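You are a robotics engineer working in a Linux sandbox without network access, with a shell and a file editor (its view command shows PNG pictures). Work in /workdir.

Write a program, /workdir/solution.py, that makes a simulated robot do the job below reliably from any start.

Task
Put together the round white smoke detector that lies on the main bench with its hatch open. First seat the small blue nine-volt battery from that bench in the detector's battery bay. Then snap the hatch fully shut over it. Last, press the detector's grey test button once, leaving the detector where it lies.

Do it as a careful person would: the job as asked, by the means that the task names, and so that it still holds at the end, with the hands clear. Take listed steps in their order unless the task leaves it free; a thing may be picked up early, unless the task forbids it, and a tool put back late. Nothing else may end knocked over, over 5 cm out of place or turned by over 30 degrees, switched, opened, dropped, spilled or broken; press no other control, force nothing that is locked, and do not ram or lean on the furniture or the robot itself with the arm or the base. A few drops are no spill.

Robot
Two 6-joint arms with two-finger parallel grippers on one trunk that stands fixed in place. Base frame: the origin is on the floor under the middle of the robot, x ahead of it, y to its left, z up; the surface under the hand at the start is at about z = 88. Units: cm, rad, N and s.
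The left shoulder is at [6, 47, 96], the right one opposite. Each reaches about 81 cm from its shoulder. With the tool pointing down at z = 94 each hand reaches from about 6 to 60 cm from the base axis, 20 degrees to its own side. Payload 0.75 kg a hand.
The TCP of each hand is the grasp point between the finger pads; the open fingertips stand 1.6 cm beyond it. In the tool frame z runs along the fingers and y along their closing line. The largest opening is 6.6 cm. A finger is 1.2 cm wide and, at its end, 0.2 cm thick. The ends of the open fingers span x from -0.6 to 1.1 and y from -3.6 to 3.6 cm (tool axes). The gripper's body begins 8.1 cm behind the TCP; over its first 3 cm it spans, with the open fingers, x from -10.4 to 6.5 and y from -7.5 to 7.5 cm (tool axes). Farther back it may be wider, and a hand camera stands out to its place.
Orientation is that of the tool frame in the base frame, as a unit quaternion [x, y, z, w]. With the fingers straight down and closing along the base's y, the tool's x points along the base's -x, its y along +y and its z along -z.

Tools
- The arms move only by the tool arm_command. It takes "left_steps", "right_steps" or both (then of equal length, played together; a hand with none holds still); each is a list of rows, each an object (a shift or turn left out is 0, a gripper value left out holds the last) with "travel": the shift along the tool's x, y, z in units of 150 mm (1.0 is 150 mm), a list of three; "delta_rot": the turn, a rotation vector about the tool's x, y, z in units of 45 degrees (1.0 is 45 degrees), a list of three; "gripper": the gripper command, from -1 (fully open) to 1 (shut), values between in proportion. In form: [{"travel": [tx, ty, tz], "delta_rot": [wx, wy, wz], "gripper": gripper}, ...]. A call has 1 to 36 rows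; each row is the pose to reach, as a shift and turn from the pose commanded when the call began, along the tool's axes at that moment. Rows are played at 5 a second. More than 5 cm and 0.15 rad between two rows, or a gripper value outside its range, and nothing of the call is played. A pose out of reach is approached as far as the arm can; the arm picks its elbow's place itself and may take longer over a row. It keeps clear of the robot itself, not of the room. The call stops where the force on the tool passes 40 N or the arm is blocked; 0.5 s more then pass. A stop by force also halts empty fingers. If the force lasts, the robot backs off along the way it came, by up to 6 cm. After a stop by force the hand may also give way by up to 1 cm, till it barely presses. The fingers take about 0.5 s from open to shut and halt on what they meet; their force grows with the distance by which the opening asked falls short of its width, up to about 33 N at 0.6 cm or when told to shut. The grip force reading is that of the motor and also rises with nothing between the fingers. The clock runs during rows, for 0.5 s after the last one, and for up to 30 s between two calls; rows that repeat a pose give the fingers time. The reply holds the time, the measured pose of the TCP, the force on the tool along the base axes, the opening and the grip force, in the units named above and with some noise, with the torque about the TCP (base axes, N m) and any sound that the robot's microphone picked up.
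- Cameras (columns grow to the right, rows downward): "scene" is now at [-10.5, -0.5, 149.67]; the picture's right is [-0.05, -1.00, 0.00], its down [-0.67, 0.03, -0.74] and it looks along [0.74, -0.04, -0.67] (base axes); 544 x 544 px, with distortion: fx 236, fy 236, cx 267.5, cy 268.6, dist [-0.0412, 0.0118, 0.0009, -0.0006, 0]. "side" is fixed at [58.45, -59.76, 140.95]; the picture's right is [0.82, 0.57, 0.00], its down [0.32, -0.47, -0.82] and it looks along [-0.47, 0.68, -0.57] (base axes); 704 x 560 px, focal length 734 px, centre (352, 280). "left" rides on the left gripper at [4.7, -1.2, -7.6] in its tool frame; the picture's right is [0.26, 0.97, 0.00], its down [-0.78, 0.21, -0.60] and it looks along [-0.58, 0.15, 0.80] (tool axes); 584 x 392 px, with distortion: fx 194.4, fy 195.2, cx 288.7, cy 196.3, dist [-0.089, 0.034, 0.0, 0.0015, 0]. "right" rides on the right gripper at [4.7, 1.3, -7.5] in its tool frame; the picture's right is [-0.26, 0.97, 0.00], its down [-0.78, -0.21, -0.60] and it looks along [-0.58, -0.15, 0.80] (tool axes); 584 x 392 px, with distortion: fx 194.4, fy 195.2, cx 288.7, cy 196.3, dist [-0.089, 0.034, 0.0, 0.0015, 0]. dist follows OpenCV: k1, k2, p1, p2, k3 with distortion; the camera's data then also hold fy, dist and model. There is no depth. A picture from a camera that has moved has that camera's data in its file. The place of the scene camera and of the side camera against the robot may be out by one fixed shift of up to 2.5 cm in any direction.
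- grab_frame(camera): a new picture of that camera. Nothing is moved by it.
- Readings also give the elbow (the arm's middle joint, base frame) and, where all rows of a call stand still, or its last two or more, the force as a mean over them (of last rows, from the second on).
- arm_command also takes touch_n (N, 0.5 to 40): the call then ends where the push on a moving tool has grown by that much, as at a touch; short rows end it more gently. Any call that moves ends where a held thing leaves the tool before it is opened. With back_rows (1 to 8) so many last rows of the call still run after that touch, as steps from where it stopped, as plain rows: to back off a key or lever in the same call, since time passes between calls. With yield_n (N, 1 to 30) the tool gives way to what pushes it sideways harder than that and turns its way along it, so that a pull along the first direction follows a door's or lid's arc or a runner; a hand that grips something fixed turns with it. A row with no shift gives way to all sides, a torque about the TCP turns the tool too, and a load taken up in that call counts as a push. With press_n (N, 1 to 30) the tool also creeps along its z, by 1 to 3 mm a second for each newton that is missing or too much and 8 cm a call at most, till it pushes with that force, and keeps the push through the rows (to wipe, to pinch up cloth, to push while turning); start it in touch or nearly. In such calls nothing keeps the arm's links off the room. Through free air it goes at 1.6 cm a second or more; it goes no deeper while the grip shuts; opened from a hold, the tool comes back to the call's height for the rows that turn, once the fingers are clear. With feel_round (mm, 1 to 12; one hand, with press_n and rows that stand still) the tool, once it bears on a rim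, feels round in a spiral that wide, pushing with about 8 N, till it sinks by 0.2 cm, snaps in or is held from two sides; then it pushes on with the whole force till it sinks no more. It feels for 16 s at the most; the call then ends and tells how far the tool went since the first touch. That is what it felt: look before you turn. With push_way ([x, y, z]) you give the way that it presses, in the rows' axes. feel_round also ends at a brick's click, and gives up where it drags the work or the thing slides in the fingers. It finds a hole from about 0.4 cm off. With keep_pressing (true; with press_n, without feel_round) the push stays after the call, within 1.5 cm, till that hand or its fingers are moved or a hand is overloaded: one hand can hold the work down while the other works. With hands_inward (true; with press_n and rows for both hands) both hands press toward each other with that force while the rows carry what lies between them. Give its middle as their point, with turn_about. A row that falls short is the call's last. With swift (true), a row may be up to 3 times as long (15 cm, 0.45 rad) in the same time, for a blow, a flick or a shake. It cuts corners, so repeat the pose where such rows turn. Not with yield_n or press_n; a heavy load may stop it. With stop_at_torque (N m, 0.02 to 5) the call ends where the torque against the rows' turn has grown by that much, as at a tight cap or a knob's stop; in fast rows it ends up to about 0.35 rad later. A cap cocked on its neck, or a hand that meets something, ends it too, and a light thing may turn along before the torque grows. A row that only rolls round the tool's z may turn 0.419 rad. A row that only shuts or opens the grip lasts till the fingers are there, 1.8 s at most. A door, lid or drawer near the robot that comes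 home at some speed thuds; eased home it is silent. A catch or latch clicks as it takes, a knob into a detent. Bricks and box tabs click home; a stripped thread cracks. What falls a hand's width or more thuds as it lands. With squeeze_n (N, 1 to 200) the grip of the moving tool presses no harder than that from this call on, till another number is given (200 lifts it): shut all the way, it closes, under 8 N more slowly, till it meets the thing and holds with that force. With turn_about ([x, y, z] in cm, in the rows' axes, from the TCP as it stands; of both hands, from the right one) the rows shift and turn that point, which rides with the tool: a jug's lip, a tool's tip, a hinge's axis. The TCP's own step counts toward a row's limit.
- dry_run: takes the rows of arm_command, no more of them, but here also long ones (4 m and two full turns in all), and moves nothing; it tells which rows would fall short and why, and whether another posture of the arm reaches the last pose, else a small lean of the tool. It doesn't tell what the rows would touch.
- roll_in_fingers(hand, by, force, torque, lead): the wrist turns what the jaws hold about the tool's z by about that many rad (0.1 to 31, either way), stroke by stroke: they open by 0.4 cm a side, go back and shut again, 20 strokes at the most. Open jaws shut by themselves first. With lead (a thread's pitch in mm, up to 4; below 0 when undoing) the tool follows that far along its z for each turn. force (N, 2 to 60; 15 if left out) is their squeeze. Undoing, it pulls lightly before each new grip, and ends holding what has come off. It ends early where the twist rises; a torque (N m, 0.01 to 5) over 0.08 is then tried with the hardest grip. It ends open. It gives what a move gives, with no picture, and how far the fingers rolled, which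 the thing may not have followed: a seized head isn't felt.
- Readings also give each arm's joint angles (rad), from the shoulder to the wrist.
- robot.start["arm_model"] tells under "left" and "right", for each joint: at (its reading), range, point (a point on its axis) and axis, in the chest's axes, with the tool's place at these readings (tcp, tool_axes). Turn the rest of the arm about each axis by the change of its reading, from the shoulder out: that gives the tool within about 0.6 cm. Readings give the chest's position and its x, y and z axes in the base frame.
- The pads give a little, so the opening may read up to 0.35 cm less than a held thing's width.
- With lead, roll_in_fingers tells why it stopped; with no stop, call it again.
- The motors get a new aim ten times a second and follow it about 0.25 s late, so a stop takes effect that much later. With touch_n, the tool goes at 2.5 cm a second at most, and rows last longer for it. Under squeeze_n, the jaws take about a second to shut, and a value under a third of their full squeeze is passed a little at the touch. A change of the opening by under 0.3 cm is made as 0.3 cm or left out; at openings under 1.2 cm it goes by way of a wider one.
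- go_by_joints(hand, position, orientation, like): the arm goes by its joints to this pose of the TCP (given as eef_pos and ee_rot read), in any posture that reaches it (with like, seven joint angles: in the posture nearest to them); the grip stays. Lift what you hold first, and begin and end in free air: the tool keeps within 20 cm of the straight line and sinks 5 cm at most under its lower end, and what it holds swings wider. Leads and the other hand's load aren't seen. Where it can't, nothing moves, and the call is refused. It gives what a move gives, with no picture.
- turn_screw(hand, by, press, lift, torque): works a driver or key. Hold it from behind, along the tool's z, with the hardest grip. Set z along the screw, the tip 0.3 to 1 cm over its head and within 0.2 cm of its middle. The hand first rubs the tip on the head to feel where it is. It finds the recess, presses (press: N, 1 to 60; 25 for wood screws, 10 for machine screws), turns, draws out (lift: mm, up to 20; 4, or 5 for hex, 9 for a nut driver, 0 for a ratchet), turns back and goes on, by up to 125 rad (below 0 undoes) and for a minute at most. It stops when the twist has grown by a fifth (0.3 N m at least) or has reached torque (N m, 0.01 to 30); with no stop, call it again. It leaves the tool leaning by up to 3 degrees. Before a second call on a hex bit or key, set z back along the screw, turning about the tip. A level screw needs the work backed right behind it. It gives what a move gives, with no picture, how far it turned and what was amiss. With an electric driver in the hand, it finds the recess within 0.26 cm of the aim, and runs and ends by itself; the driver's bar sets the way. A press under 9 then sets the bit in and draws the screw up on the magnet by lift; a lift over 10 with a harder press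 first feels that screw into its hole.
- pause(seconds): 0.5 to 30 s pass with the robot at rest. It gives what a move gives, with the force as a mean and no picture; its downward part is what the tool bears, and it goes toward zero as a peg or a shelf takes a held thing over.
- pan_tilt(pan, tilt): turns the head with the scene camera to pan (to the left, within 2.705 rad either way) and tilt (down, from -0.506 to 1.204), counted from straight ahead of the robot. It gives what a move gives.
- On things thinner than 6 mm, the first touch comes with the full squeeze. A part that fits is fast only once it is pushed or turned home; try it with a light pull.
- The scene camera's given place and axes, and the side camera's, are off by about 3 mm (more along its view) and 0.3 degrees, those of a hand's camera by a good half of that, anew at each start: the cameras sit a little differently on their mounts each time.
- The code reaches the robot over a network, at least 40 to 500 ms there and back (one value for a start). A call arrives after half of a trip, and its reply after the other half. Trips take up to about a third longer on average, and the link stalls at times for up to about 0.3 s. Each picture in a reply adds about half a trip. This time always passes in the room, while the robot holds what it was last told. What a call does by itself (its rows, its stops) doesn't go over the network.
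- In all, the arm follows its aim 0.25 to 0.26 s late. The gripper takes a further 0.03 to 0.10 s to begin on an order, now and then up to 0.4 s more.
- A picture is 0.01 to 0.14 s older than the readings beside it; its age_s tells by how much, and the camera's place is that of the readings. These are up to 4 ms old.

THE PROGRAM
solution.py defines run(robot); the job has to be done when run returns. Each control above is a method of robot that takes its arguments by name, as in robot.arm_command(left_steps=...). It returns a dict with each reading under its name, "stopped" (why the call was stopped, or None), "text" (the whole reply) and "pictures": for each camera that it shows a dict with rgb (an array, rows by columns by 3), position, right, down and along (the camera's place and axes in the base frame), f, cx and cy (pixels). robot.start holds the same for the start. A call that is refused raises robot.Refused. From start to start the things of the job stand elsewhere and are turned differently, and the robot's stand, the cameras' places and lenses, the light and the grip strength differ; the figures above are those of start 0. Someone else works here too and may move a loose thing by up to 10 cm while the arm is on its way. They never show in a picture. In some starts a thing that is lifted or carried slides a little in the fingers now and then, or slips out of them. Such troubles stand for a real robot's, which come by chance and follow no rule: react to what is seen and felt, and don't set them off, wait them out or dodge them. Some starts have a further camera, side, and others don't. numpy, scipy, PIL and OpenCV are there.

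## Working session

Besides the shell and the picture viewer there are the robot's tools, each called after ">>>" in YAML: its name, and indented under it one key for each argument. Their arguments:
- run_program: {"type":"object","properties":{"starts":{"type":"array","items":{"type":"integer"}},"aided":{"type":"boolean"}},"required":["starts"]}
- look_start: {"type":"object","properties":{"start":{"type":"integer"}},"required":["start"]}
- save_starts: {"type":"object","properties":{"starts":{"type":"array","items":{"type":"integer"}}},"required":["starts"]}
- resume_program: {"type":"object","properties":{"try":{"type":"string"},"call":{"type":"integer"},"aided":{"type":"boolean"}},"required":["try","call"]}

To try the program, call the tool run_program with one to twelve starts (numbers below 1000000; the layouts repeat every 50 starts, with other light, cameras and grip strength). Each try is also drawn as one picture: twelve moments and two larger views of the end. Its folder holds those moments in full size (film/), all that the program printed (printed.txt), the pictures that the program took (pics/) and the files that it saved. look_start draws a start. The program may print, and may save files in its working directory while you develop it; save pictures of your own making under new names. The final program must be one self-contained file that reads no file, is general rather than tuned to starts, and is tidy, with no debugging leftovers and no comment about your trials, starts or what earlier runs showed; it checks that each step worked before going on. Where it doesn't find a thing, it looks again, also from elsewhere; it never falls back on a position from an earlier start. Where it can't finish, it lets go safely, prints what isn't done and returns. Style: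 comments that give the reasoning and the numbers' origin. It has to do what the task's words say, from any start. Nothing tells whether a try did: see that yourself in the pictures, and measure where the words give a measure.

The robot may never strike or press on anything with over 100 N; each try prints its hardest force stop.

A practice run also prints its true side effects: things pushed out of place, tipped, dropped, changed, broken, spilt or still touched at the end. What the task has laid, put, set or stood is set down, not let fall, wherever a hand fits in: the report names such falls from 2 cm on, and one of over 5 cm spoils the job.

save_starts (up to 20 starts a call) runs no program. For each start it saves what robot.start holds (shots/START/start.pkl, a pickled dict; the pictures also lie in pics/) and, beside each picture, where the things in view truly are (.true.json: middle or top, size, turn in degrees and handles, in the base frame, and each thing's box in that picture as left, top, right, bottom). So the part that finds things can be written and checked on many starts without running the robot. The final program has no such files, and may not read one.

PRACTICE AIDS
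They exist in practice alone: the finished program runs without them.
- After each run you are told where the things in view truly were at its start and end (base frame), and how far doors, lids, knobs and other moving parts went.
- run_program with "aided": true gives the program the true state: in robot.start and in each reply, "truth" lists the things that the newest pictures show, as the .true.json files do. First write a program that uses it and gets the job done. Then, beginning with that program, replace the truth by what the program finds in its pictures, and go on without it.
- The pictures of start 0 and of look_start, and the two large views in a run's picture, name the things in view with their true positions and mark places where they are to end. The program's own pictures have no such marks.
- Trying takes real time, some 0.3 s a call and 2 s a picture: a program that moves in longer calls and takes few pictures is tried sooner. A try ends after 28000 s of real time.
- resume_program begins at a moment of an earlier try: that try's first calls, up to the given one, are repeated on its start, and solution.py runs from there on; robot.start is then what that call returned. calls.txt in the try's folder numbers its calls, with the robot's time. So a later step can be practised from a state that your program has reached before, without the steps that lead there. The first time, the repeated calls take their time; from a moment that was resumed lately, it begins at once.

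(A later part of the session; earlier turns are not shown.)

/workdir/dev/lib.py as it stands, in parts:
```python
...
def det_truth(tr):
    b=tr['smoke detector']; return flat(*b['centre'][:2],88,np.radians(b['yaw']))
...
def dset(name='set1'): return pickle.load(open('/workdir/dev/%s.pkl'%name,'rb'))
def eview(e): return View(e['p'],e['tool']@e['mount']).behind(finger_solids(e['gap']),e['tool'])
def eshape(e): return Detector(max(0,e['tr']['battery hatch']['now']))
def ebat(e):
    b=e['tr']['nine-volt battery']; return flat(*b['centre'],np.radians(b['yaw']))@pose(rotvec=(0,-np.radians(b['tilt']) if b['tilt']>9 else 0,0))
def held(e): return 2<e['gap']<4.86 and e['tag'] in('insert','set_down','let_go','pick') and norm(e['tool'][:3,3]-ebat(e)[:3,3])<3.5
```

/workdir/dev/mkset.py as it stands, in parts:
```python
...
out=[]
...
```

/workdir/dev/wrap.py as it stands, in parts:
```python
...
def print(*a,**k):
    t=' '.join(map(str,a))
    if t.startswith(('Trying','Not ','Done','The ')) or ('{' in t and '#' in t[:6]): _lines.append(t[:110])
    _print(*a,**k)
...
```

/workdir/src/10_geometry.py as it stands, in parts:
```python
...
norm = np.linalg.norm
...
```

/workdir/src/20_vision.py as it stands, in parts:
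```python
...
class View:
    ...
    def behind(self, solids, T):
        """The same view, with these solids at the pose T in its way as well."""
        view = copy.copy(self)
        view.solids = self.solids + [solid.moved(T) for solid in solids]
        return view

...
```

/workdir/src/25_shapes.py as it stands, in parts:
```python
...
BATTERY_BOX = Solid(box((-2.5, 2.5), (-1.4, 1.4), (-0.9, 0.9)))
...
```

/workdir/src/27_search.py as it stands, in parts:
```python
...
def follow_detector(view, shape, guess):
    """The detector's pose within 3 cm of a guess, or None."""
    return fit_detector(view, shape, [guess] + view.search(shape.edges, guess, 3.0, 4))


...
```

```bash
cd /workdir && cat src/40_job.py
```

```text
# ---------------------------------------------------------------------------
# The job
#
# One hand works at a time. The things' poses are kept as that hand last saw
# them, so that the errors of its readings cancel when it goes for them; the
# last centimetres are always steered by a fresh picture.
# ---------------------------------------------------------------------------

CLEAR = 14.0                          # over the bench: the open hatch's 10.5 cm and some air
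HEAD_POSES = ((0.0, 0.95), (-0.5, 0.8), (0.5, 0.8))
SWEEP = [np.array([x, y, BENCH]) for y in (-15, 15, -40, 40) for x in (32, 48)]

# A grip is the tool's pose in the battery's frame, with the width between the pads.
# The bay leaves no room for fingers, and the open hatch none for a hand over it, so the
# battery goes in held by its ends, with the hand leaning back from the hatch.
BAY_GRIPS = [(pointing((0, 0, 0), 90, tilt), BATTERY[0]) for tilt in (25, 33)]
BENCH_GRIPS = [(pointing((0, 0, 0), yaw, tilt), BATTERY[0] if yaw % 180 else BATTERY[1])
               for yaw in (0, 180, 90, 270) for tilt in (0, 14, 27, -14)]

# The battery's way in, in the detector's frame. Lengthwise it is midway between the end
# walls; at the last pose its underside is 0.3 cm inside the rim, just over the springs.
BEFORE_BAY = flat(0.4, -9.5, 3.8)
OVER_RIM = flat(0.4, -7.0, 5.3)
OVER_BAY = flat(0.4, -2.0, 5.0)
IN_BAY = flat(0.4, -2.0, 4.15)
# Let go there, it drops at its plain end, and its studs come to rest on the springs.
ON_SPRINGS = pose((0.6, -2.0, 3.1), (0, np.radians(-28), 0))


def opening(width):
    return min(width + 2.4, OPEN)


class Job:
    def __init__(self, robot):
        self.link = Link(robot)
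        self.hands = [Hand(self.link, name) for name in ('left', 'right')]
        self.hand = None                          # the one at work
        self.shape = Detector(HATCH_OPEN)
        self.detector = flat(0, 0, BENCH)
        self.battery = None
        self.held = None                          # the battery in the tool's frame, while it is gripped
        self.scene = self.bench = None            # the head's picture, and the bare wood in it
        self.disc = None                          # where the head sees the detector
        self.misses = []                          # grips that have failed

    # ----- Getting about -----

    def level(self):
        """The bench's height."""
        return self.detector[2, 3]

    def clearance(self, T, gap, load=()):
        """The room between the detector and a hand at T; the fingers need 1 cm less than the rest."""
        points = apply(inv(T) @ self.detector, self.shape.points)
        return min([solid.distance(points).min() for solid in [*HAND_BODY, *load]]
                   + [solid.distance(points).min() + 1 for solid in finger_solids(gap)])

    def margin(self, hand, T, gap):
        """By how many cm a pose has more than 2 cm of reach and 1.2 cm of room to spare."""
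        ease = hand.ease(T) - 2.0
        return ease if ease < -2 else min(ease, self.clearance(T, gap) - 1.2)

    def go(self, *targets, speed, gap=None):
        """A move that should meet nothing."""
        stopped = self.hand.move(*targets, speed=speed, gap=gap)
        if stopped:
            raise Trouble(f'the {self.hand.name} hand was stopped: {stopped}')

    def fly(self, target, gap=OPEN):
        """Take the empty hand to a high pose, over the top of everything."""
        here = self.hand.pose()
        low = self.level() + CLEAR - apply(here, TIP)[2]
        if low > 1:
            self.go(self.hand.within_reach(shifted(here, low * UP)), speed=15)
        self.go(self.hand.within_reach(target), speed=20, gap=gap)

    def park(self):
        """Draw the working hand back to its own side, out of the head's view of the bench."""
        if self.hand:
            self.fly(pointing((24, 0.7 * self.hand.shoulder[1], BENCH + 18), 180))
            self.hand = None

    def nearest(self, place):
        return min(self.hands, key=lambda hand: norm(place - hand.shoulder))

    # ----- Finding the things -----

    def survey(self, pan, tilt):
        self.park()
        self.link.call('pan_tilt', pan=pan, tilt=tilt)
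        picture = self.link.picture('scene')
        self.scene = View(picture, camera_pose(picture))
        self.bench = Bench(self.scene)

    def from_scene(self, places):
        """Places that the head sees, as the working hand would: the detector links the two."""
        return places + self.detector[:3, 3] - self.disc

    def views(self, hand, place, count):
        """Pictures of a place by this hand, each from another side."""
        if hand is not self.hand:
            self.park()
            self.hand = hand
        eyes = []
        for T in hand.vantages(place, self.level() + CLEAR):
            eye = (T @ hand.mount)[:3, 3]
            if len(eyes) < count and all(norm(eye - other) > 8 for other in eyes):
                eyes.append(eye)
                self.fly(T)
                yield hand.view()

    def inspect_detector(self, hand, place):
        """Have this hand find the detector at a place. What else is known moves along with it."""
        for view in self.views(hand, place + 3 * UP, 3):
            found = find_detector(view, self.shape)
            if found is not None:
                if self.battery is not None:
                    self.battery = shifted(self.battery, found[:3, 3] - place)
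                self.detector = found
                return view
        return None

    def locate_detector(self):
        for head in HEAD_POSES:
            self.survey(*head)
            # The hand on the battery's side is needed first, so it may as well look first.
            patches = spot_batteries(self.scene, BENCH + 1)
            for disc in spot_discs(self.scene)[:2]:
                self.disc = np.r_[disc[:2, 3], BENCH]
                first = self.nearest((patches + [disc])[0][:3, 3])
                for hand in sorted(self.hands, key=lambda hand: hand is not first):
                    if self.inspect_detector(hand, self.disc):
                        return
        for place in SWEEP:
            if self.inspect_detector(self.nearest(place), place):
                self.disc = self.detector[:3, 3]
                return
        raise Trouble('no smoke detector was found')

    def take_over(self, hand):
        """Put this hand to work; it has to see the detector for itself."""
        if hand is not self.hand and not self.inspect_detector(hand, self.detector[:3, 3]):
            self.battery = None
            self.locate_detector()

    def battery_places(self, last):
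        """Where to look for the battery, the likeliest place first."""
        if last is None:
            yield from (self.from_scene(patch[:3, 3]) for patch in spot_batteries(self.scene, BENCH + 1)[:1])
        else:
            yield last[:3, 3]
        for head in HEAD_POSES:
            self.survey(*head)
            yield from (self.from_scene(patch[:3, 3]) for patch in spot_batteries(self.scene, BENCH + 1)[:2])
        yield apply(self.detector, SEAT[:3, 3])
        yield from SWEEP

    def locate_battery(self, last):
        self.battery = None
        for place in self.battery_places(last):
            place = np.r_[place[:2], self.level() + 1]
            if not (self.hand and self.hand.vantages(place, self.level() + CLEAR)):
                self.take_over(self.nearest(place))
            for view in self.views(self.hand, place, 2):
                self.see_detector(view)
                self.battery = find_battery(view.behind(self.shape.solids, self.detector), self.level() + 1.5)
                if self.battery is not None:
                    return
        raise Trouble('no battery was found')

    def see_detector(self, view):
        """Bring the detector's pose up to date, if enough of it shows."""
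        if self.battery is not None:
            view = view.behind([BATTERY_BOX], self.battery)
        found = follow_detector(view, self.shape, self.detector)
        if found is not None:
            self.detector = found
        return found is not None

    def look(self, *guesses):
        """See the battery again, and say whether the detector was seen with it."""
        view = self.hand.view()
        if self.held is not None:
            self.battery = self.hand.pose() @ self.held
        both = self.see_detector(view)
        view = view.behind(self.shape.solids, self.detector)
        found = follow_battery(view, [self.battery] + [self.detector @ guess for guess in guesses])
        if found is None:
            found = find_battery(view, self.battery[2, 3])
        if found is None:
            raise Trouble('the battery is not in sight')
        if self.held is not None:
            self.held = inv(self.hand.pose()) @ found
        elif not both and not differs(found, self.battery, 2.5, 15):
            # So small a change comes from the arm's readings, and holds for the detector too.
            self.detector = shifted(self.detector, found[:3, 3] - self.battery[:3, 3])
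        self.battery = found
        return both

    # ----- Step 1: the battery -----

    def lying(self):
        """The battery's pose, levelled unless it clearly leans: a small lean is that of the camera."""
        return levelled(self.battery, self.battery[2, 3]) if lean_of(self.battery) < 10 else self.battery

    def best_way_in(self, battery):
        """The margin, hand and grip that best take the battery from this pose into the bay."""
        options = []
        for hand, (grip, width) in itertools.product(self.hands, BAY_GRIPS):
            margin = hand.ease(self.detector @ OVER_BAY @ grip) - 2.0
            if margin > -2:
                margin = min(margin, self.margin(hand, battery @ grip, OPEN), 2.0)
            options.append((margin - self.doubt(hand, grip), hand, (grip, width)))
        return max(options, key=lambda option: option[0])

    def doubt(self, hand, grip):
        """The extra margin wanted for a hand that hasn't seen the things yet, or a grip that has failed."""
        return 0.7 * (hand is not self.hand) + sum(hand is h and grip is g for h, g in self.misses)

    def spots(self):
        """Bare places near the detector where the battery can be put down."""
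        places = self.from_scene(self.bench.spots(room=5.0)) + BATTERY[2] / 2 * UP
        away = norm(places - self.detector[:3, 3], axis=1)
        return places[(away > RADIUS + 4) & (away < 24)]

    def plan(self):
        """The hand, grip and goal of the next move; the goal None is the bay.

        Where no hand can take the battery straight there, one first lays it where, and
        turned so that, one can.
        """
        battery = self.lying()
        margin, hand, grip = self.best_way_in(battery)
        if margin > 0:
            return hand, grip, None
        options = [(margin, hand, grip, None)]
        goals = [flat(*place, yaw) for place in self.spots() for yaw in np.radians(np.arange(0, 360, 20))]
        goals = [(self.best_way_in(goal), goal) for goal in goals]
        for hand, (grip, width) in itertools.product(self.hands, BENCH_GRIPS):
            start = battery @ grip
            first = min(self.margin(hand, start, opening(width)), 2.0) - self.doubt(hand, grip)
            for (onward, next_hand, (next_grip, _)), goal in goals:
                if min(first, onward) > max(margin + 0.7, -1.5):
                    least = min(first, onward, self.margin(hand, goal @ grip, opening(width)))
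                    # Of equally safe moves take the short one, with little rolling of the wrists.
                    rolls = (hand.bends(goal @ grip)[2] - hand.bends(start)[2],
                             next_hand.bends(self.detector @ next_grip)[2] - next_hand.bends(goal @ next_grip)[2])
                    way = norm(goal[:3, 3] - battery[:3, 3]) + 2 * norm(goal[:3, 3] - self.detector[:3, 3])
                    effort = 0.01 * way + 0.1 * np.abs(rolls).sum() + 0.05 * width + 0.01 * (180 - lean_of(grip))
                    options.append((least + 1.5 - effort, hand, (grip, width), goal))
        score, hand, grip, goal = max(options, key=lambda option: option[0])
        if score < -1.5:
            raise Trouble('no hand can get at the battery and on to the bay')
        return hand, grip, goal

    def pick(self, grip, width):
        """Come down on the battery in stages, with a look at each, and lift it."""
        hand, gap = self.hand, opening(width)
        target = self.lying() @ grip
        self.fly(shifted(target, (self.level() + CLEAR - self.battery[2, 3]) * UP), gap)
        for height, speed, leeway in ((3.0, 12, 3.0), (0.0, 5, 1.5), (None, 3, 1.2)):
            self.look()
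            before, target = target, self.lying() @ grip
            if differs(before, target, leeway, 20) or self.margin(hand, target, gap) < -1.5:
                raise Trouble('the battery is not where it was')
            # Within 0.25 cm, the closing fingers centre it by themselves.
            if height is not None or differs(hand.pose(), target, 0.25, 6):
                self.go(shifted(target, (height or 0) * UP), speed=speed)
        hand.grip(0)
        if abs(hand.gap() - width) > 0.45:
            self.misses.append((hand, grip))
            raise Trouble(f'the fingers shut to {hand.gap():.1f} cm, not on {width} cm')
        self.held = inv(hand.pose()) @ self.battery
        self.carry(shifted(self.battery, 2.5 * UP), speed=6)

    def carry(self, *goals, speed):
        """Take the held battery through these poses; see that it is still held, and how."""
        hand, width = self.hand, self.hand.gap()
        targets = [goal @ inv(self.held) for goal in goals]
        if any(hand.ease(target) < 0 for target in targets):
            raise Trouble('the hand cannot reach on with the battery as it is held')
        if differs(hand.pose(), targets[-1], 9, 25):
            # Keep low, but arch as high as it takes to swing past the detector.
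            load = [BATTERY_BOX.moved(self.held)]
            for arch in (0, 2, 5, 11):
                path = [hand.joints()] + hand.line(hand.joints(), targets[-1], speed, arch)
                room = [self.clearance(hand.forward(q)[0], width, load) for q in path]
                if min(room) >= min(1.8, room[0] - 0.2, room[-1] - 0.2):
                    break
            stopped = hand.follow(path)
        else:
            stopped = hand.move(*targets, speed=speed)
        self.battery = hand.pose() @ self.held
        if hand.gap() < width - 0.8:
            self.held = None
            raise Trouble('the battery has slipped from the fingers')
        if stopped:
            raise Trouble(f'the {hand.name} hand was stopped: {stopped}')
        return self.look()

    def release(self, gap):
        self.battery = self.hand.pose() @ self.held
        self.hand.grip(gap)
        self.held = None

    def set_down(self, goal):
        self.carry(shifted(goal, 2.5 * UP), speed=10)
        # Aim a little into the bench; the soft arm makes that a push of a few newtons.
        goal = levelled(goal, self.level() + BATTERY[2] / 2 - 0.3)
        self.hand.move(goal @ inv(self.held), speed=3)
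        self.release(opening(self.hand.gap()))
        self.hand.lift(3)
        self.look()

    def insert(self):
        """Steer the battery into the bay's mouth by pictures that show both, and let it go there."""
        self.carry(self.detector @ BEFORE_BAY, speed=10)
        goals = [OVER_RIM, OVER_BAY]
        for _ in range(10):
            if self.clearance(self.detector @ goals[-1] @ inv(self.held), OPEN) < 0.8:
                raise Trouble('the battery has turned too far in the fingers')
            both = self.carry(*[self.detector @ goal for goal in goals], speed=4)
            at = inv(self.detector @ IN_BAY) @ self.battery
            along, across, high = np.abs(at[0, 3]), np.abs(at[1, 3]), at[2, 3]
            # The bay is 0.4 cm wider than the battery; a turn takes up room at its ends.
            across += abs(yaw_of(at)) * BATTERY[0] / 2
            if both and along < 0.35 and across < 0.3 and high < 0.2:
                self.release(self.hand.gap() + 0.6)
                self.hand.lift(2.5)
                self.look(ON_SPRINGS, SEAT)
                return
            goals = [IN_BAY if both and along < 0.25 and across < 0.2 else OVER_BAY]
        raise Trouble('the battery would not go into the bay')

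    def let_go(self):
        """After a trouble: put the battery down if it is held, and get the fingers clear."""
        if self.held is not None:
            with contextlib.suppress(Trouble):
                self.carry(shifted(self.battery, 1.5 * UP), speed=4)
                here, tool = self.battery[:3, 3], inv(self.held)
                goals = [flat(*place, yaw_of(self.battery)) for place in self.spots()]
                self.set_down(max(goals, default=self.battery, key=lambda goal: min(
                    self.margin(self.hand, goal @ tool, OPEN), 1) - 0.05 * norm(goal[:3, 3] - here)))
        if self.held is not None:
            self.release(OPEN)
        if self.hand:
            self.hand.lift(3)

    def stance(self, tips, tilts, room):
        """The most upright turn of the shut hand that takes its fingertips to all these places.

        They are in the detector's frame, as is the result. None if there is no such turn.
        """
        options = []
        for yaw, tilt, roll in itertools.product((90, 270), tilts, (0, 12, -12, 24, -24, 34, -34)):
            turn = pointing((0, 0, 0), yaw, tilt if yaw == 90 else -tilt, roll)
            poses = [self.detector @ pose(tip) @ turn for tip in tips]
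            body = min(solid.distance(apply(inv(T) @ self.detector, self.shape.points)).min()
                       for T in poses for solid in HAND_BODY)
            ease = min(self.hand.ease(T) for T in poses)
            if body > room and ease > 0.7:
                options.append((min(ease, 3) * 12 - abs(roll) - abs(tilt - tilts[0]) - 30 * (yaw != 90), turn))
        return max(options, key=lambda option: option[0])[1] if options else None

    def poke(self, turn, *tips, speed):
        """Move the shut fingertips through places in the detector's frame."""
        return self.hand.move(*[self.detector @ pose(tip) @ turn for tip in tips], speed=speed, gap=0)

    def push_home(self, extra):
        """Press the battery's high end down past the springs."""
        over, down = (1.5, -2, 5.8), (1.3, -2, 2.9 - extra)
        turn = self.stance([over, down], (22, 30), 1.0)
        if turn is None:
            raise Trouble('the hand cannot reach into the bay')
        self.poke(turn, over, speed=5)
        self.see_detector(self.hand.view())
        self.poke(turn, (1.5, -2, 4.8), down, speed=2.5)
        self.poke(turn, over, speed=5)
        self.go(self.detector @ pose((0, -3, 7.5)) @ turn, speed=6, gap=OPEN)
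        self.look(SEAT, ON_SPRINGS)

    def seat_battery(self):
        last, pushes, lost = None, 0, True
        for _ in range(14):
            try:
                if lost:
                    self.locate_battery(last)
                    lost = False
                at = inv(self.detector) @ self.battery
                in_bay = abs(at[0, 3] - 0.3) < 1 and abs(at[1, 3] + 2) < 0.5 and at[2, 3] < 3.7 and at[0, 0] > 0.7
                if in_bay and at[2, 3] < SEAT[2, 3] + 0.35 and lean_of(at) < 9:
                    return
                if in_bay:
                    pushes += 1
                    self.push_home(0.6 * pushes)
                    continue
                hand, grip, goal = self.plan()
                if hand is not self.hand:
                    self.take_over(hand)
                    lost = self.battery is None
                    continue
                self.pick(*grip)
                if goal is None:
                    self.insert()
                else:
                    self.set_down(goal)
            except Trouble as trouble:
                print(f'Trying again: {trouble}.')
                self.let_go()
                last, lost = self.battery, True
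        raise Trouble('the battery would not be seated')

    # ----- Step 2: the hatch -----

    def sweep_hatch(self):
        """Hook the shut fingers behind the hatch and draw it forward, nearly shut."""
        # The arc is inside the plate's 5.35 cm; the way in passes 1.5 cm behind the tab.
        arc = [(HINGE[1] - 4.5 * np.cos(a), HINGE[2] + 4.5 * np.sin(a)) for a in np.radians(range(120, 15, -15))]
        for x in (0, -2.8, 2.8):
            tips = [(x, y, z) for y, z in [(-2, 12.0), (4.2, 12.0), (4.2, 7.6), *arc]]
            turn = self.stance(tips[1:], (0, 10), -np.inf)
            if turn is not None:
                break
        else:
            raise Trouble('the hand cannot reach behind the hatch')
        self.go(self.hand.within_reach(shifted(self.hand.pose(), 5 * UP)), speed=10, gap=0)
        self.poke(turn, *tips[:2], speed=10)
        self.see_detector(self.hand.view())
        self.poke(turn, *tips[2:], speed=5)
        self.shape = Detector(20)

    def see_hatch(self):
        """The hatch's angle, seen from above."""
        turn = self.stance([(0, -2, 9)], (20, 10, 30), -np.inf)
        self.go(self.detector @ pose((0, -2, 9)) @ turn, speed=8, gap=OPEN)
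        view = self.hand.view()
        self.see_detector(view)
        self.shape = Detector(hatch_angle(view, self.detector))
        self.see_detector(view)
        return self.shape.angle

    def shut_hatch(self):
        # The arm gives about 1 cm for 5 N, so aiming below the shut hatch sets the push.
        for depth in (1.5, 3.0, 4.5, 6.0):
            if self.shape.angle > 25:
                self.sweep_hatch()
            over, shut = np.array([0, -4.3, 6.0]), np.array([0, -4.3, 3.8])
            turn = self.stance([over, shut], (0, 10, 20), -np.inf)
            clicks = self.link.clicks
            self.poke(turn, over, shut - depth * UP, speed=3)
            self.poke(turn, over, speed=5)
            if self.see_hatch() < 5 and self.link.clicks > clicks:
                return
        raise Trouble('the hatch did not click shut')

    # ----- Step 3: the button -----

    def press_button(self):
        turn = self.stance([BUTTON + 2 * UP, BUTTON], (10, 20), -np.inf)
        self.poke(turn, BUTTON + 2 * UP, speed=6)
        self.see_detector(self.hand.view())
        clicks = self.link.clicks
        # One press: the finger only ever goes deeper till the button clicks.
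        for depth in (0.9, 1.7, 2.6, 3.6):
            self.poke(turn, BUTTON - depth * UP, speed=2.5)
            if self.link.clicks > clicks:
                break
        self.poke(turn, BUTTON + 3 * UP, speed=6)
        if self.link.clicks == clicks:
            raise Trouble('the test button did not click')

    def begin(self):
        for self.hand in self.hands:
            self.park()
        self.locate_detector()


def run(robot):
    job = Job(robot)
    job.begin()
    job.seat_battery()
    job.shut_hatch()
    job.press_button()
    job.park()
```

```bash
cd /workdir && cat dev/wrap.py dev/build.sh dev/lib.py dev/pl.sh dev/w5.py dev/show.py
```

```text
# ======================= dev wrapper =======================
import pickle, traceback, time as _time
np.set_printoptions(precision=2, suppress=True, linewidth=200)
class Logged:
    def __init__(s, robot):
        s.r=robot; s.start=robot.start; s.Refused=robot.Refused; s.log=[]; s.tag=''; s.truth={}; s.notes={}
    def __getattr__(s,name):
        def f(**k):
            rep=getattr(s.r,name)(**k); s.log.append((name,s.tag,k,rep))
            s.truth.update({x['name']:x for x in rep.get('truth',[])})
            extra={a:b for a,b in rep.items() if not a.startswith(('left_','right_','chest','head')) and a not in ('text','clock','truth','pictures','taken') and 'joints allow' not in a and b}
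            if extra: print('   #%d'%len(s.log),extra)
            return rep
        return f
    def save(s):
        pickle.dump((s.start,s.log),open('log.pkl','wb')); pickle.dump(s.notes,open('notes.pkl','wb'))
def _p(T): return '-' if T is None else '%s y%.0f l%.0f'%(T[:3,3],np.degrees(yaw_of(T)),lean_of(T))
def _trace(name):
    f=getattr(Job,name)
    def g(self,*a,**k):
        rb=self.link.robot; old=rb.tag
        if name not in ('look','see_detector','see_hatch'): rb.tag=name; print('>>',name,'#%d t=%.0f'%(len(rb.log),self.link.reading['clock']))
        out='raised'
        try:
            out=f(self,*a,**k); return out
        finally:
            rb.tag=old
            if name=='plan' and out!='raised':
                G=out[1][0]; print('   plan',out[0].name,'yaw %.0f tilt %.0f'%(np.degrees(yaw_of(G)),np.degrees(np.arcsin(G[2,0]))),_p(out[2]))
            if name in ('look','inspect_detector','locate_battery','see_hatch') or (name=='see_detector' and old in ('push_home','sweep_hatch','press_button')):
                tr=rb.truth; t=''
                b,d=tr.get('nine-volt battery'),tr.get('smoke detector')
                if b and d:
                    t='TRUE bat %s y%.0f l%.0f det %s y%.0f h%.0f'%(np.array(b['centre']),b['yaw'],b['tilt'],np.array(d['centre'][:2]),d['yaw'],tr['battery hatch']['now'])
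                    t+=' rel %s'%apply(inv(flat(*d['centre'][:2],88,np.radians(d['yaw']))),b['centre'])
                rel=None if self.battery is None else inv(self.detector)@self.battery
                print('   #%d %s %s=%s gap %.2f| bat %s | det %s | rel %s | %s'%(len(rb.log),self.hand and self.hand.name[0],name,out if not isinstance(out,View) else 'ok',self.hand.gap() if self.hand else 0,_p(self.battery),_p(self.detector),_p(rel),t))
                rb.notes[len(rb.log)-1]=dict(battery=self.battery,detector=self.detector,angle=self.shape.angle,held=self.held,mount=self.hand and self.hand.mount)
    setattr(Job,name,g)
for _n in 'look see_detector inspect_detector locate_battery plan pick insert set_down let_go push_home sweep_hatch see_hatch shut_hatch press_button survey'.split():
    if hasattr(Job,_n): _trace(_n)
_run=run
_lines=[]; _print=print
def print(*a,**k):
    t=' '.join(map(str,a))
    if t.startswith(('Trying','Not ','Done','The ')) or ('{' in t and '#' in t[:6]): _lines.append(t[:110])
    _print(*a,**k)
def run(robot):
    rb=Logged(robot)
    try: _run(rb)
    except Exception: traceback.print_exc(file=__import__('sys').stdout)
    finally:
        print(' '*2500+'\n'+'\n'.join(_lines))
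        print('END calls',len(rb.log),'pictures',sum(n=='grab_frame' for n,*_ in rb.log),'clock',[r['clock'] for *_,r in rb.log if 'clock' in r][-1:],'cpu %.0f'%_time.process_time()); rb.save()
#!/bin/bash
cd /workdir; if [ "$1" = final ]; then cat src/*.py > solution.py; else cat src/*.py dev/wrap.py $1 > solution.py; fi; python3 -c "import solution"; wc -l solution.py
import glob,pickle,json,sys,time
for _f in sorted(glob.glob('/workdir/src/*.py')): exec(compile(open(_f).read(),_f,'exec'))
np.set_printoptions(precision=2,suppress=True,linewidth=220)
def load(run):
    if not isinstance(run,str): run=glob.glob('/workdir/runs/%03d_*'%run)[0]
    return pickle.load(open(f'{run}/log.pkl','rb'))
def shot(i): return pickle.load(open(f'/workdir/shots/{i}/start.pkl','rb'))
def truth(rep): return {x['name']:x for x in rep['truth']}
def shot_truth(i):
    out={}
    for f in glob.glob(f'/workdir/shots/{i}/pics/*.true.json'):
        d=json.load(open(f))
        for x in (d if isinstance(d,list) else d.get('things',d)): out[x['name']]=x
    return out
def toolpose(r,h): return pose(r[h+'_eef_pos'],Rot.from_quat(r[h+'_ee_rot']).as_rotvec())
def frames(run,cams=('left','right')):
    st,log=load(run); rd=st; tr=truth(st) if 'truth' in st else {}
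    for i,(n,tag,k,rep) in enumerate(log):
        if 'clock' in rep: rd=rep
        if 'truth' in rep: tr={**tr,**truth(rep)}
        for c,p in rep['pictures'].items():
            if c in cams: yield i,tag,c,p,rd,tr
def overlay(rgb,view,items,zoom=3,crop=None,size=None):
    """items: (T, marks)"""
    pts=np.vstack([view.pixels(apply(T,m[:,:3])) for T,m in items if len(m)] or [np.array([[290,190.]])])
    if crop is None:
        lo,hi=pts.min(0),pts.max(0); c=(lo+hi)/2; h=max(hi-lo)/2+12; crop=(c[0],c[1],h)
    cx,cy,h=crop; size=size or int(2*h*zoom); z=size/(2*h)
    M=np.array([[z,0,-(cx-h)*z],[0,z,-(cy-h)*z]])
    im=cv2.warpAffine(rgb,M,(size,size),flags=cv2.INTER_CUBIC)
    for T,m in items:
        if not len(m): continue
        n,f,cl=view.match(T,m,1.5); at=view.pixels(apply(T,m[:,:3]))
        for a,c_ in zip(at,cl):
            p=np.round((M@np.r_[a,1])*16).astype(int)
            cv2.circle(im,tuple(p),20,(0,200,0) if c_>.4 else (255,0,0),-1,cv2.LINE_AA,4)
    return im
def label(im,t):
    im=np.ascontiguousarray(im).copy(); cv2.putText(im,t,(4,14),0,0.45,(255,0,255),1); return im
def sheet(ims,cols,out='/workdir/dev/a.png',w=None):
    w=w or ims[0].shape[1]; h=int(round(ims[0].shape[0]*w/ims[0].shape[1]))
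    ims=[cv2.resize(i,(w,h),interpolation=cv2.INTER_AREA if i.shape[1]>w else cv2.INTER_CUBIC) for i in ims]
    while len(ims)%cols: ims.append(np.zeros_like(ims[0]))
    cv2.imwrite(out,np.vstack([np.hstack(ims[i:i+cols]) for i in range(0,len(ims),cols)])[:,:,::-1])
def rect(rgb,view,T,z,x0,x1,y0,y1,s):
    X,Y=np.meshgrid(np.arange(x0,x1,1/s),np.arange(y1,y0,-1/s))
    uv=view.pixels(apply(T,np.stack([X,Y,np.full_like(X,z)],-1))).astype(np.float32)
    return cv2.remap(rgb,uv,None,cv2.INTER_CUBIC)
_mounts={}
def mount(run,h):
    if (run,h) not in _mounts:
        best=(0,None)
        for i,tag,c,p,rd,tr in list(frames(run,(h,)))[:12]:
            if rd[h+'_finger_gap']<4.4: continue
            M=inv(toolpose(rd,h))@camera_pose(p); v=View(p,M); sh=lambda e: finger_edges(rd[h+'_finger_gap'])
            T=v.fit(sh,np.eye(4),[.3,.3,.3,.2,.2,.2],(14,8,4,2,2)); sc=v.score(sh,T)
            if sc>best[0]: best=(sc,inv(T)@M)
        _mounts[run,h]=best[1]
    return _mounts[run,h]
def handview(run,h,p,rd,mrun=None):
    Tt=toolpose(rd,h)
    return View(p,Tt@mount(mrun or run,h),[s.moved(Tt) for s in finger_solids(rd[h+'_finger_gap'])])
def bat_truth(tr):
    b=tr['nine-volt battery']; return flat(*b['centre'],np.radians(b['yaw']))
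def det_truth(tr):
    b=tr['smoke detector']; return flat(*b['centre'][:2],88,np.radians(b['yaw']))
def rundir(r,s): return '/workdir/runs/%03d_start%d'%(r,s)
def noted(d):
    """yield i, tag, hand, picture, view, note, truth for each noted picture"""
    notes=pickle.load(open(d+'/notes.pkl','rb'))
    mounts={}
    fr=list(frames(d))
    for i,tag,c,p,rd,tr in fr:
        if i in notes and notes[i]['mount'] is not None: mounts[c]=notes[i]['mount']
    last=None
    for i,tag,c,p,rd,tr in fr:
        if i<2 or c not in mounts: continue
        T=toolpose(rd,c); v=View(p,T@mounts[c]).behind(finger_solids(rd[c+'_finger_gap']),T); v.tool=T; v.gap=rd[c+'_finger_gap']
        yield i,tag,c,p,v,notes.get(i),tr
def dset(name='set1'): return pickle.load(open('/workdir/dev/%s.pkl'%name,'rb'))
def eview(e): return View(e['p'],e['tool']@e['mount']).behind(finger_solids(e['gap']),e['tool'])
def eshape(e): return Detector(max(0,e['tr']['battery hatch']['now']))
def ebat(e):
    b=e['tr']['nine-volt battery']; return flat(*b['centre'],np.radians(b['yaw']))@pose(rotvec=(0,-np.radians(b['tilt']) if b['tilt']>9 else 0,0))
def held(e): return 2<e['gap']<4.86 and e['tag'] in('insert','set_down','let_go','pick') and norm(e['tool'][:3,3]-ebat(e)[:3,3])<3.5
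#!/bin/bash
# compact log view: pl.sh DIR [from] [to]
grep -v see_detector $1/printed.txt | sed -E 's/  */ /g; s/\| bat [^|]*\| det ([^|]*)\|/| d \1|/; s/TRUE bat \[[^]]*\] y[-0-9]* /T /; s/stopped in row/row/' | grep -v "^ *$" | grep -v "stops so far': '[0-9]*, the hardest at [0-9]* N'}" | cut -c1-200 | sed -n "${2:-1},${3:-400}p"
exec(open('/workdir/dev/lib.py').read())
def fake(i):
    s=shot(i); tr=shot_truth(i)
    class R:
        start=s; Refused=KeyError
        def grab_frame(self,camera): return {'pictures':s['pictures']}
    j=Job(R()); p=s['pictures']['scene']; j.scene=View(p,camera_pose(p)); j.bench=Bench(j.scene)
    j.disc=np.r_[spot_discs(j.scene)[0][:2,3],88]; j.detector=det_truth(tr); j.battery=bat_truth(tr); j.hand=j.hands[1]
    return j,s
def gname(g): 
    T=g[0]; return 'yaw%4.0f tilt%3.0f w%.1f'%(np.degrees(yaw_of(T)),np.degrees(np.arcsin(T[2,0])),g[1])
if __name__=='__main__':
  ims=[]
  for i in range(40):
    j,s=fake(i); t=time.time()
    if i<12: ims.append(label(np.dstack([np.uint8(np.clip(j.bench.room*30,0,255)),np.uint8(j.bench.room>5)*120,np.uint8(j.bench.room>0)*90]).transpose(1,0,2)[::-1,::-1],str(i)))
    try:
        h,g,goal=j.plan()
    except Trouble as e: print(i,e,len(j.spots())); continue
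    print(i,'%.1fs'%(time.time()-t),len(j.spots()),'det',j.detector[:2,3],'bat',j.battery[:2,3],'%4.0f'%np.degrees(yaw_of(j.battery)),'|',h.name,gname(g),'m %.1f'%j.margin(h,j.battery@g[0],opening(g[1])),end=' ')
    if goal is not None:
        m,h2,g2=j.best_way_in(goal)
        print('->',goal[:2,3]-j.detector[:2,3],'%4.0f'%np.degrees(yaw_of(goal)),'m %.1f'%j.margin(h,goal@g[0],opening(g[1])),'roll %.1f'%(h.bends(goal@g[0])[2]-h.bends(j.battery@g[0])[2]),h2.name,gname(g2),'%.1f'%m,end='')
    print()
  sheet(ims,4,w=420)
exec(open('/workdir/dev/lib.py').read())
r,s=int(sys.argv[1]),int(sys.argv[2]); want=[int(x)-1 for x in sys.argv[3].split(',')]; what=sys.argv[4] if len(sys.argv)>4 else 'db'
ims=[]
for i,tag,c,p,v,n,tr in noted(rundir(r,s)):
    if i not in want: continue
    if n is None or what=='raw':
        ims.append(label(cv2.resize(p['rgb'][:, 96:488],(560,560)),f'#{i+1} {tag}')); continue
    sh=Detector(n['angle']); items=[]
    if 'd' in what:
        vv=v.behind([BATTERY_BOX],n['battery']) if n['battery'] is not None else v
        items.append((n['detector'],vv.visible(sh.edges,n['detector'])))
    if 'b' in what and n['battery'] is not None:
        items.append((n['battery'],v.behind(sh.solids,n['detector']).visible(battery_edges,n['battery'])))
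    ims.append(label(overlay(p['rgb'],v,items,size=560),f'#{i+1} {tag}'))
sheet(ims,min(3,len(ims)))
```

View /workdir/start0/pics/000_side.png

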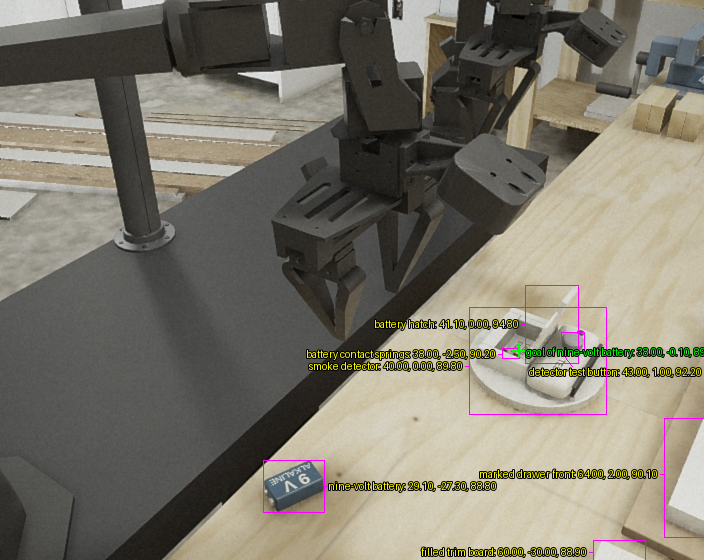

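```bash
cd /workdir && ls runs runs/014_start1; dev/pl.sh runs/014_start1
```

```text
runs:
003_start14
004_start1
005_start2
005_start3
005_start7
006_start2
006_start7
007_start14
008_start14
009_start14
010_start14
011_start14
012_start14
013_start0
013_start14
014_start1
014_start10
014_start15
014_start16
014_start26
014_start30
014_start5
014_start7

runs/014_start1:
calls.txt
film
film.png
log.pkl
notes.pkl
pics
printed.txt
solution.py
>> survey #4 t=5
>> inspect_detector #6 t=6
 #8 r inspect_detector=ok gap 6.61| d [44.91 0.62 88.02] y-94 l3 | rel - | T l0 det [45. 0.] y-90 h105 rel [30.7 -4.4 0.8]
>> locate_battery #8 t=9
 #10 r locate_battery=None gap 6.61| d [44.91 0.62 88.02] y-94 l3 | rel [31.48 -2.03 1.5 ] y177 l4 | T l0 det [45. 0.] y-90 h105 rel [30.7 -4.4 0.8]
>> plan #10 t=14
 plan right yaw 90 tilt 25 -
>> pick #10 t=14
 #12 r look=False gap 6.61| d [44.93 0.74 88.35] y-94 l3 | rel [31.48 -2.03 1.5 ] y177 l2 | T l0 det [45. 0.] y-90 h105 rel [30.7 -4.4 0.8]
 #14 r look=raised gap 6.61| d [44.93 0.74 88.35] y-94 l3 | rel [31.48 -2.03 1.5 ] y177 l2 | T l0 det [45. 0.] y-90 h105 rel [40.1 -5.1 0.8]
Trying again: the battery is not in sight.
>> let_go #14 t=18
>> locate_battery #15 t=20
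 #18 r locate_battery=None gap 6.61| d [44.93 0.74 88.35] y-94 l3 | rel [41.41 -2.92 1.44] y176 l4 | T l0 det [45. 0.] y-90 h105 rel [40.1 -5.1 0.8]
>> plan #18 t=23
 plan right yaw 90 tilt 33 -
>> pick #18 t=23
 #20 r look=False gap 6.61| d [45.75 0.78 88.65] y-94 l3 | rel [41.41 -2.92 1.44] y176 l3 | T l0 det [45. 0.] y-90 h105 rel [40.1 -5.1 0.8]
 #22 r look=False gap 6.61| d [45.47 1.15 88.77] y-94 l3 | rel [41.41 -2.92 1.44] y176 l4 | T l0 det [45. 0.] y-90 h105 rel [40.1 -5.1 0.8]
 #24 r look=False gap 6.61| d [45.41 1.21 88.85] y-94 l3 | rel [41.41 -2.92 1.44] y176 l4 | T l0 det [45. 0.] y-90 h105 rel [40.1 -5.1 0.8]
 #27 r look=False gap 4.79| d [45.41 1.21 88.85] y-94 l3 | rel [41.54 -3.01 3.95] y176 l4 | T l0 det [45. 0.] y-90 h105 rel [40.3 -5.2 3.3]
>> insert #27 t=33
 #30 r look=False gap 4.79| d [45.41 1.21 88.85] y-94 l3 | rel [ 0.42 -9.29 3.3 ] y0 l1 | T l2 det [45. 0.] y-90 h105 rel [-0.8 -8.5 4.3]
 #32 r look=False gap 4.79| d [45.41 1.21 88.85] y-94 l3 | rel [ 0.15 -2.05 4.96] y1 l1 | T l1 det [45. 0.] y-90 h105 rel [-0.5 -1.4 5.9]
 #34 r look=False gap 4.79| d [45.41 1.21 88.85] y-94 l3 | rel [ 0.61 -1.86 5.02] y-0 l0 | T l2 det [45. 0.] y-90 h105 rel [-0. -1.3 6. ]
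 #36 r look=False gap 4.79| d [45.41 1.21 88.85] y-94 l3 | rel [ 0.19 -1.94 5.32] y0 l0 | T l2 det [45. 0.] y-90 h105 rel [-0.4 -1.3 6.3]
 #38 r look=False gap 4.79| d [45.41 1.21 88.85] y-94 l3 | rel [ 0.55 -2.07 4.33] y0 l1 | T l3 det [45. 0.] y-90 h105 rel [-0.1 -1.5 5.3]
 #40 r look=False gap 4.79| d [45.41 1.21 88.85] y-94 l3 | rel [ 0.48 -2.03 4.84] y-0 l0 | T l3 det [45. 0.] y-90 h105 rel [-0.2 -1.4 5.8]
 #42 r look=False gap 4.79| d [45.41 1.21 88.85] y-94 l3 | rel [ 0.39 -1.94 4.86] y-0 l0 | T l2 det [45. 0.] y-90 h105 rel [-0.3 -1.4 5.8]
 #44 r look=False gap 4.79| d [45.41 1.21 88.85] y-94 l3 | rel [ 0.49 -2. 4.72] y0 l0 | T l2 det [45. 0.] y-90 h105 rel [-0.2 -1.4 5.7]
 #46 r look=False gap 4.79| d [45.41 1.21 88.85] y-94 l3 | rel [ 0.58 -2.07 4.75] y0 l1 | T l3 det [45. 0.] y-90 h105 rel [-0.1 -1.5 5.7]
 #48 r look=False gap 4.79| d [45.41 1.21 88.85] y-94 l3 | rel [ 0.1 -1.98 5.36] y-0 l1 | T l2 det [45. 0.] y-90 h105 rel [-0.5 -1.4 6.3]
 #50 r look=False gap 4.79| d [45.41 1.21 88.85] y-94 l3 | rel [ 0.58 -2.06 4.42] y0 l1 | T l4 det [45. 0.] y-90 h105 rel [-0.1 -1.5 5.4]
Trying again: the battery would not go into the bay.
>> let_go #50 t=59
 #52 r look=False gap 4.79| d [45.41 1.21 88.85] y-94 l3 | rel [ 0.71 -2.1 5.31] y0 l2 | T l5 det [45. 0.] y-90 h105 rel [ 0.1 -1.6 6.3]
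>> set_down #52 t=61
 #54 r look=False gap 4.75| d [45.41 1.21 88.85] y-94 l3 | rel [ 9.18 -8.55 3.8 ] y-0 l9 | T l8 det [45. 0.] y-90 h105 rel [ 8.1 -8.3 4.4]
 #58 r look=False gap 6.54| d [45.4 1.28 88.08] y-94 l3 | rel [ 9.09 -8.63 0.99] y-0 l4 | T l0 det [45. 0.] y-90 h105 rel [ 8. -8.3 0.8]
>> locate_battery #59 t=71
 #64 r locate_battery=None gap 6.54| d [45.75 0.91 88.09] y-93 l5 | rel [ 7.87 -8.27 1.07] y-4 l5 | T l0 det [45. 0.] y-90 h105 rel [ 8. -8.3 0.8]
>> plan #64 t=78
 plan right yaw 90 tilt 33 -
>> pick #64 t=78
 #66 r look=True gap 6.54| d [45. 1.06 88.32] y-92 l4 | rel [ 7.91 -8.36 1.39] y-3 l5 | T l0 det [45. 0.] y-90 h105 rel [ 8. -8.3 0.8]
 #68 r look=True gap 6.54| d [44.88 0.35 88.11] y-93 l4 | rel [ 7.93 -8.32 1.18] y-2 l3 | T l0 det [45. 0.] y-90 h105 rel [ 8. -8.3 0.8]
 #70 r look=False gap 6.54| d [44.88 0.1 88.08] y-93 l4 | rel [ 7.93 -8.32 1.18] y-2 l1 | T l0 det [45. 0.] y-90 h105 rel [ 8. -8.3 0.8]
 #74 r look=True gap 4.79| d [44.85 0.29 88.21] y-93 l4 | rel [ 8.1 -8.21 3.91] y-2 l1 | T l0 det [45. 0.] y-90 h105 rel [ 8.1 -8.3 3.7]
>> insert #74 t=91
 #76 r look=False gap 4.79| d [44.85 0.29 88.21] y-93 l4 | rel [ 0.53 -9.46 3.45] y-0 l0 | T l1 det [45. 0.] y-90 h105 rel [ 0.5 -9.2 3.8]
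 #78 r look=True gap 4.79| d [44.68 0.69 87.86] y-92 l4 | rel [ 0.64 -1.81 5.41] y-0 l1 | T l1 det [45. 0.] y-90 h105 rel [ 0.7 -1.9 5.4]
 #80 r look=True gap 4.79| d [44.65 0.7 87.88] y-92 l4 | rel [ 0.38 -1.89 4.96] y-0 l1 | T l1 det [45. 0.] y-90 h105 rel [ 0.4 -2. 4.9]
 #82 r look=True gap 4.79| d [44.64 0.6 87.86] y-92 l3 | rel [ 0.48 -2.1 4.17] y1 l3 | T l1 det [45. 0.] y-90 h105 rel [ 0.5 -2.1 4. ]
 #85 r look=True gap 5.40| d [44.7 0.79 87.9 ] y-92 l4 | rel [-0.06 -2.1 2.74] y0 l2 | T l26 det [45. 0.1] y-90 h105 rel [ 0.5 -2.2 3. ]
>> push_home #85 t=103
 #91 r look=True gap 6.61| d [44.89 0.95 87.92] y-93 l3 | rel [-0.06 -2.17 2.49] y-0 l0 | T l0 det [45.2 0.3] y-90 h105 rel [-0. -2.2 2. ]
>> push_home #91 t=111
 #97 r look=True gap 6.57| d [45.35 1.24 87.95] y-94 l5 | rel [-0.06 -2.2 2.55] y0 l0 | T l0 det [45.4 0.6] y-90 h105 rel [-0. -2.2 2. ]
>> push_home #97 t=119
 #103 r look=True gap 6.61| d [45.61 1.72 87.93] y-93 l4 | rel [-0.05 -2.1 2.53] y-0 l4 | T l0 det [45.9 1. ] y-90 h105 rel [-0. -2.2 2. ]
>> push_home #103 t=128
 #109 r look=True gap 6.57| d [45.99 2.1 87.91] y-93 l4 | rel [-0.08 -2.14 2.46] y-0 l2 | T l0 det [46.2 1.4] y-90 h105 rel [-0. -2.2 2. ]
>> push_home #109 t=136
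 #115 r look=True gap 6.61| d [46.59 2.57 87.92] y-93 l3 | rel [-0.06 -2.06 2.09] y1 l3 | T l0 det [46.7 1.9] y-90 h105 rel [-0. -2.2 2. ]
>> shut_hatch #115 t=150
>> sweep_hatch #115 t=150
 #124 r see_hatch=5.0 gap 6.61| d [46.37 2.91 87.99] y-92 l4 | rel [ 0.24 -1.98 1.88] y0 l2 | T l0 det [46.6 2.1] y-89 h4 rel [-0.04 -2.2 2. ]
 #128 r see_hatch=5.0 gap 6.61| d [46.45 3.26 88.07] y-92 l4 | rel [ 0.57 -2.04 1.84] y-0 l2 | T l0 det [46.7 2.5] y-89 h4 rel [ 0.06 -2.1 2. ]
 #129 {'heard': 'click'}
 #132 r see_hatch=0.0 gap 6.61| d [46.75 3.94 88.11] y-91 l4 | rel [ 1.24 -2.32 1.82] y-1 l2 | T l0 det [47. 3.1] y-89 h-0 rel [-0.04 -2.1 2. ]
>> press_button #132 t=196
 #135 {'heard': 'click'}
Trying again: the battery is not in sight.
Trying again: the battery would not go into the bay.
 #129 {'heard': 'click'}
 #135 {'heard': 'click'}
END calls 139 pictures 52 clock [214.8] cpu 13
```

```bash
cd /workdir && cat dev/mkset.py; cat > dev/y1.py <<'EOF'
exec(open('/workdir/dev/lib.py').read())
S=dset(); out=[]
t=time.time()
for k,e in enumerate(S):
    D=det_truth(e['tr'])
    if norm(e['tool'][:3,3]-D[:3,3])>24: continue
    v=eview(e).behind([BATTERY_BOX],ebat(e)) if held(e) else eview(e)
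    T=follow_detector(v,eshape(e),D)
    out.append((k,T))
print(time.time()-t,len(out))
pickle.dump(out,open('dev/Y1.pkl','wb'))
EOF
OMP_NUM_THREADS=1 python3 dev/y1.py
```

```text
exec(open('/workdir/dev/lib.py').read())
out=[]
for d in sorted(sum([glob.glob('/workdir/runs/%s_start*'%r) for r in sys.argv[2:]],[])):
    last=[]
    notes=pickle.load(open(d+'/notes.pkl','rb')); fr=list(frames(d)); mounts={}
    for i,tag,c,p,rd,tr in fr:
        if i in notes and notes[i]['mount'] is not None: mounts[c]=notes[i]['mount']
    n0=len(out)
    for i,tag,c,p,rd,tr in fr:
        if i<2 or c not in mounts or 'smoke detector' not in tr or 'nine-volt battery' not in tr: continue
        T=toolpose(rd,c); key=np.r_[T[:3,3],T[:3,:3].ravel()*10,tr['smoke detector']['centre'],tr['nine-volt battery']['centre'],rd[c+'_finger_gap']]
        if any(norm(key-k)<0.9 for k in last): continue
        last.append(key)
        out.append(dict(id='%s:%d'%(d.split('/')[-1].replace('_start','/').lstrip('0'),i+1),tag=tag,cam=c,p=p,tool=T,mount=mounts[c],gap=rd[c+'_finger_gap'],tr=tr,note=notes.get(i)))
    print(d,len(fr),len(out)-n0)
pickle.dump(out,open('/workdir/dev/%s.pkl'%sys.argv[1],'wb')); print(len(out))
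139.70164370536804 360
```

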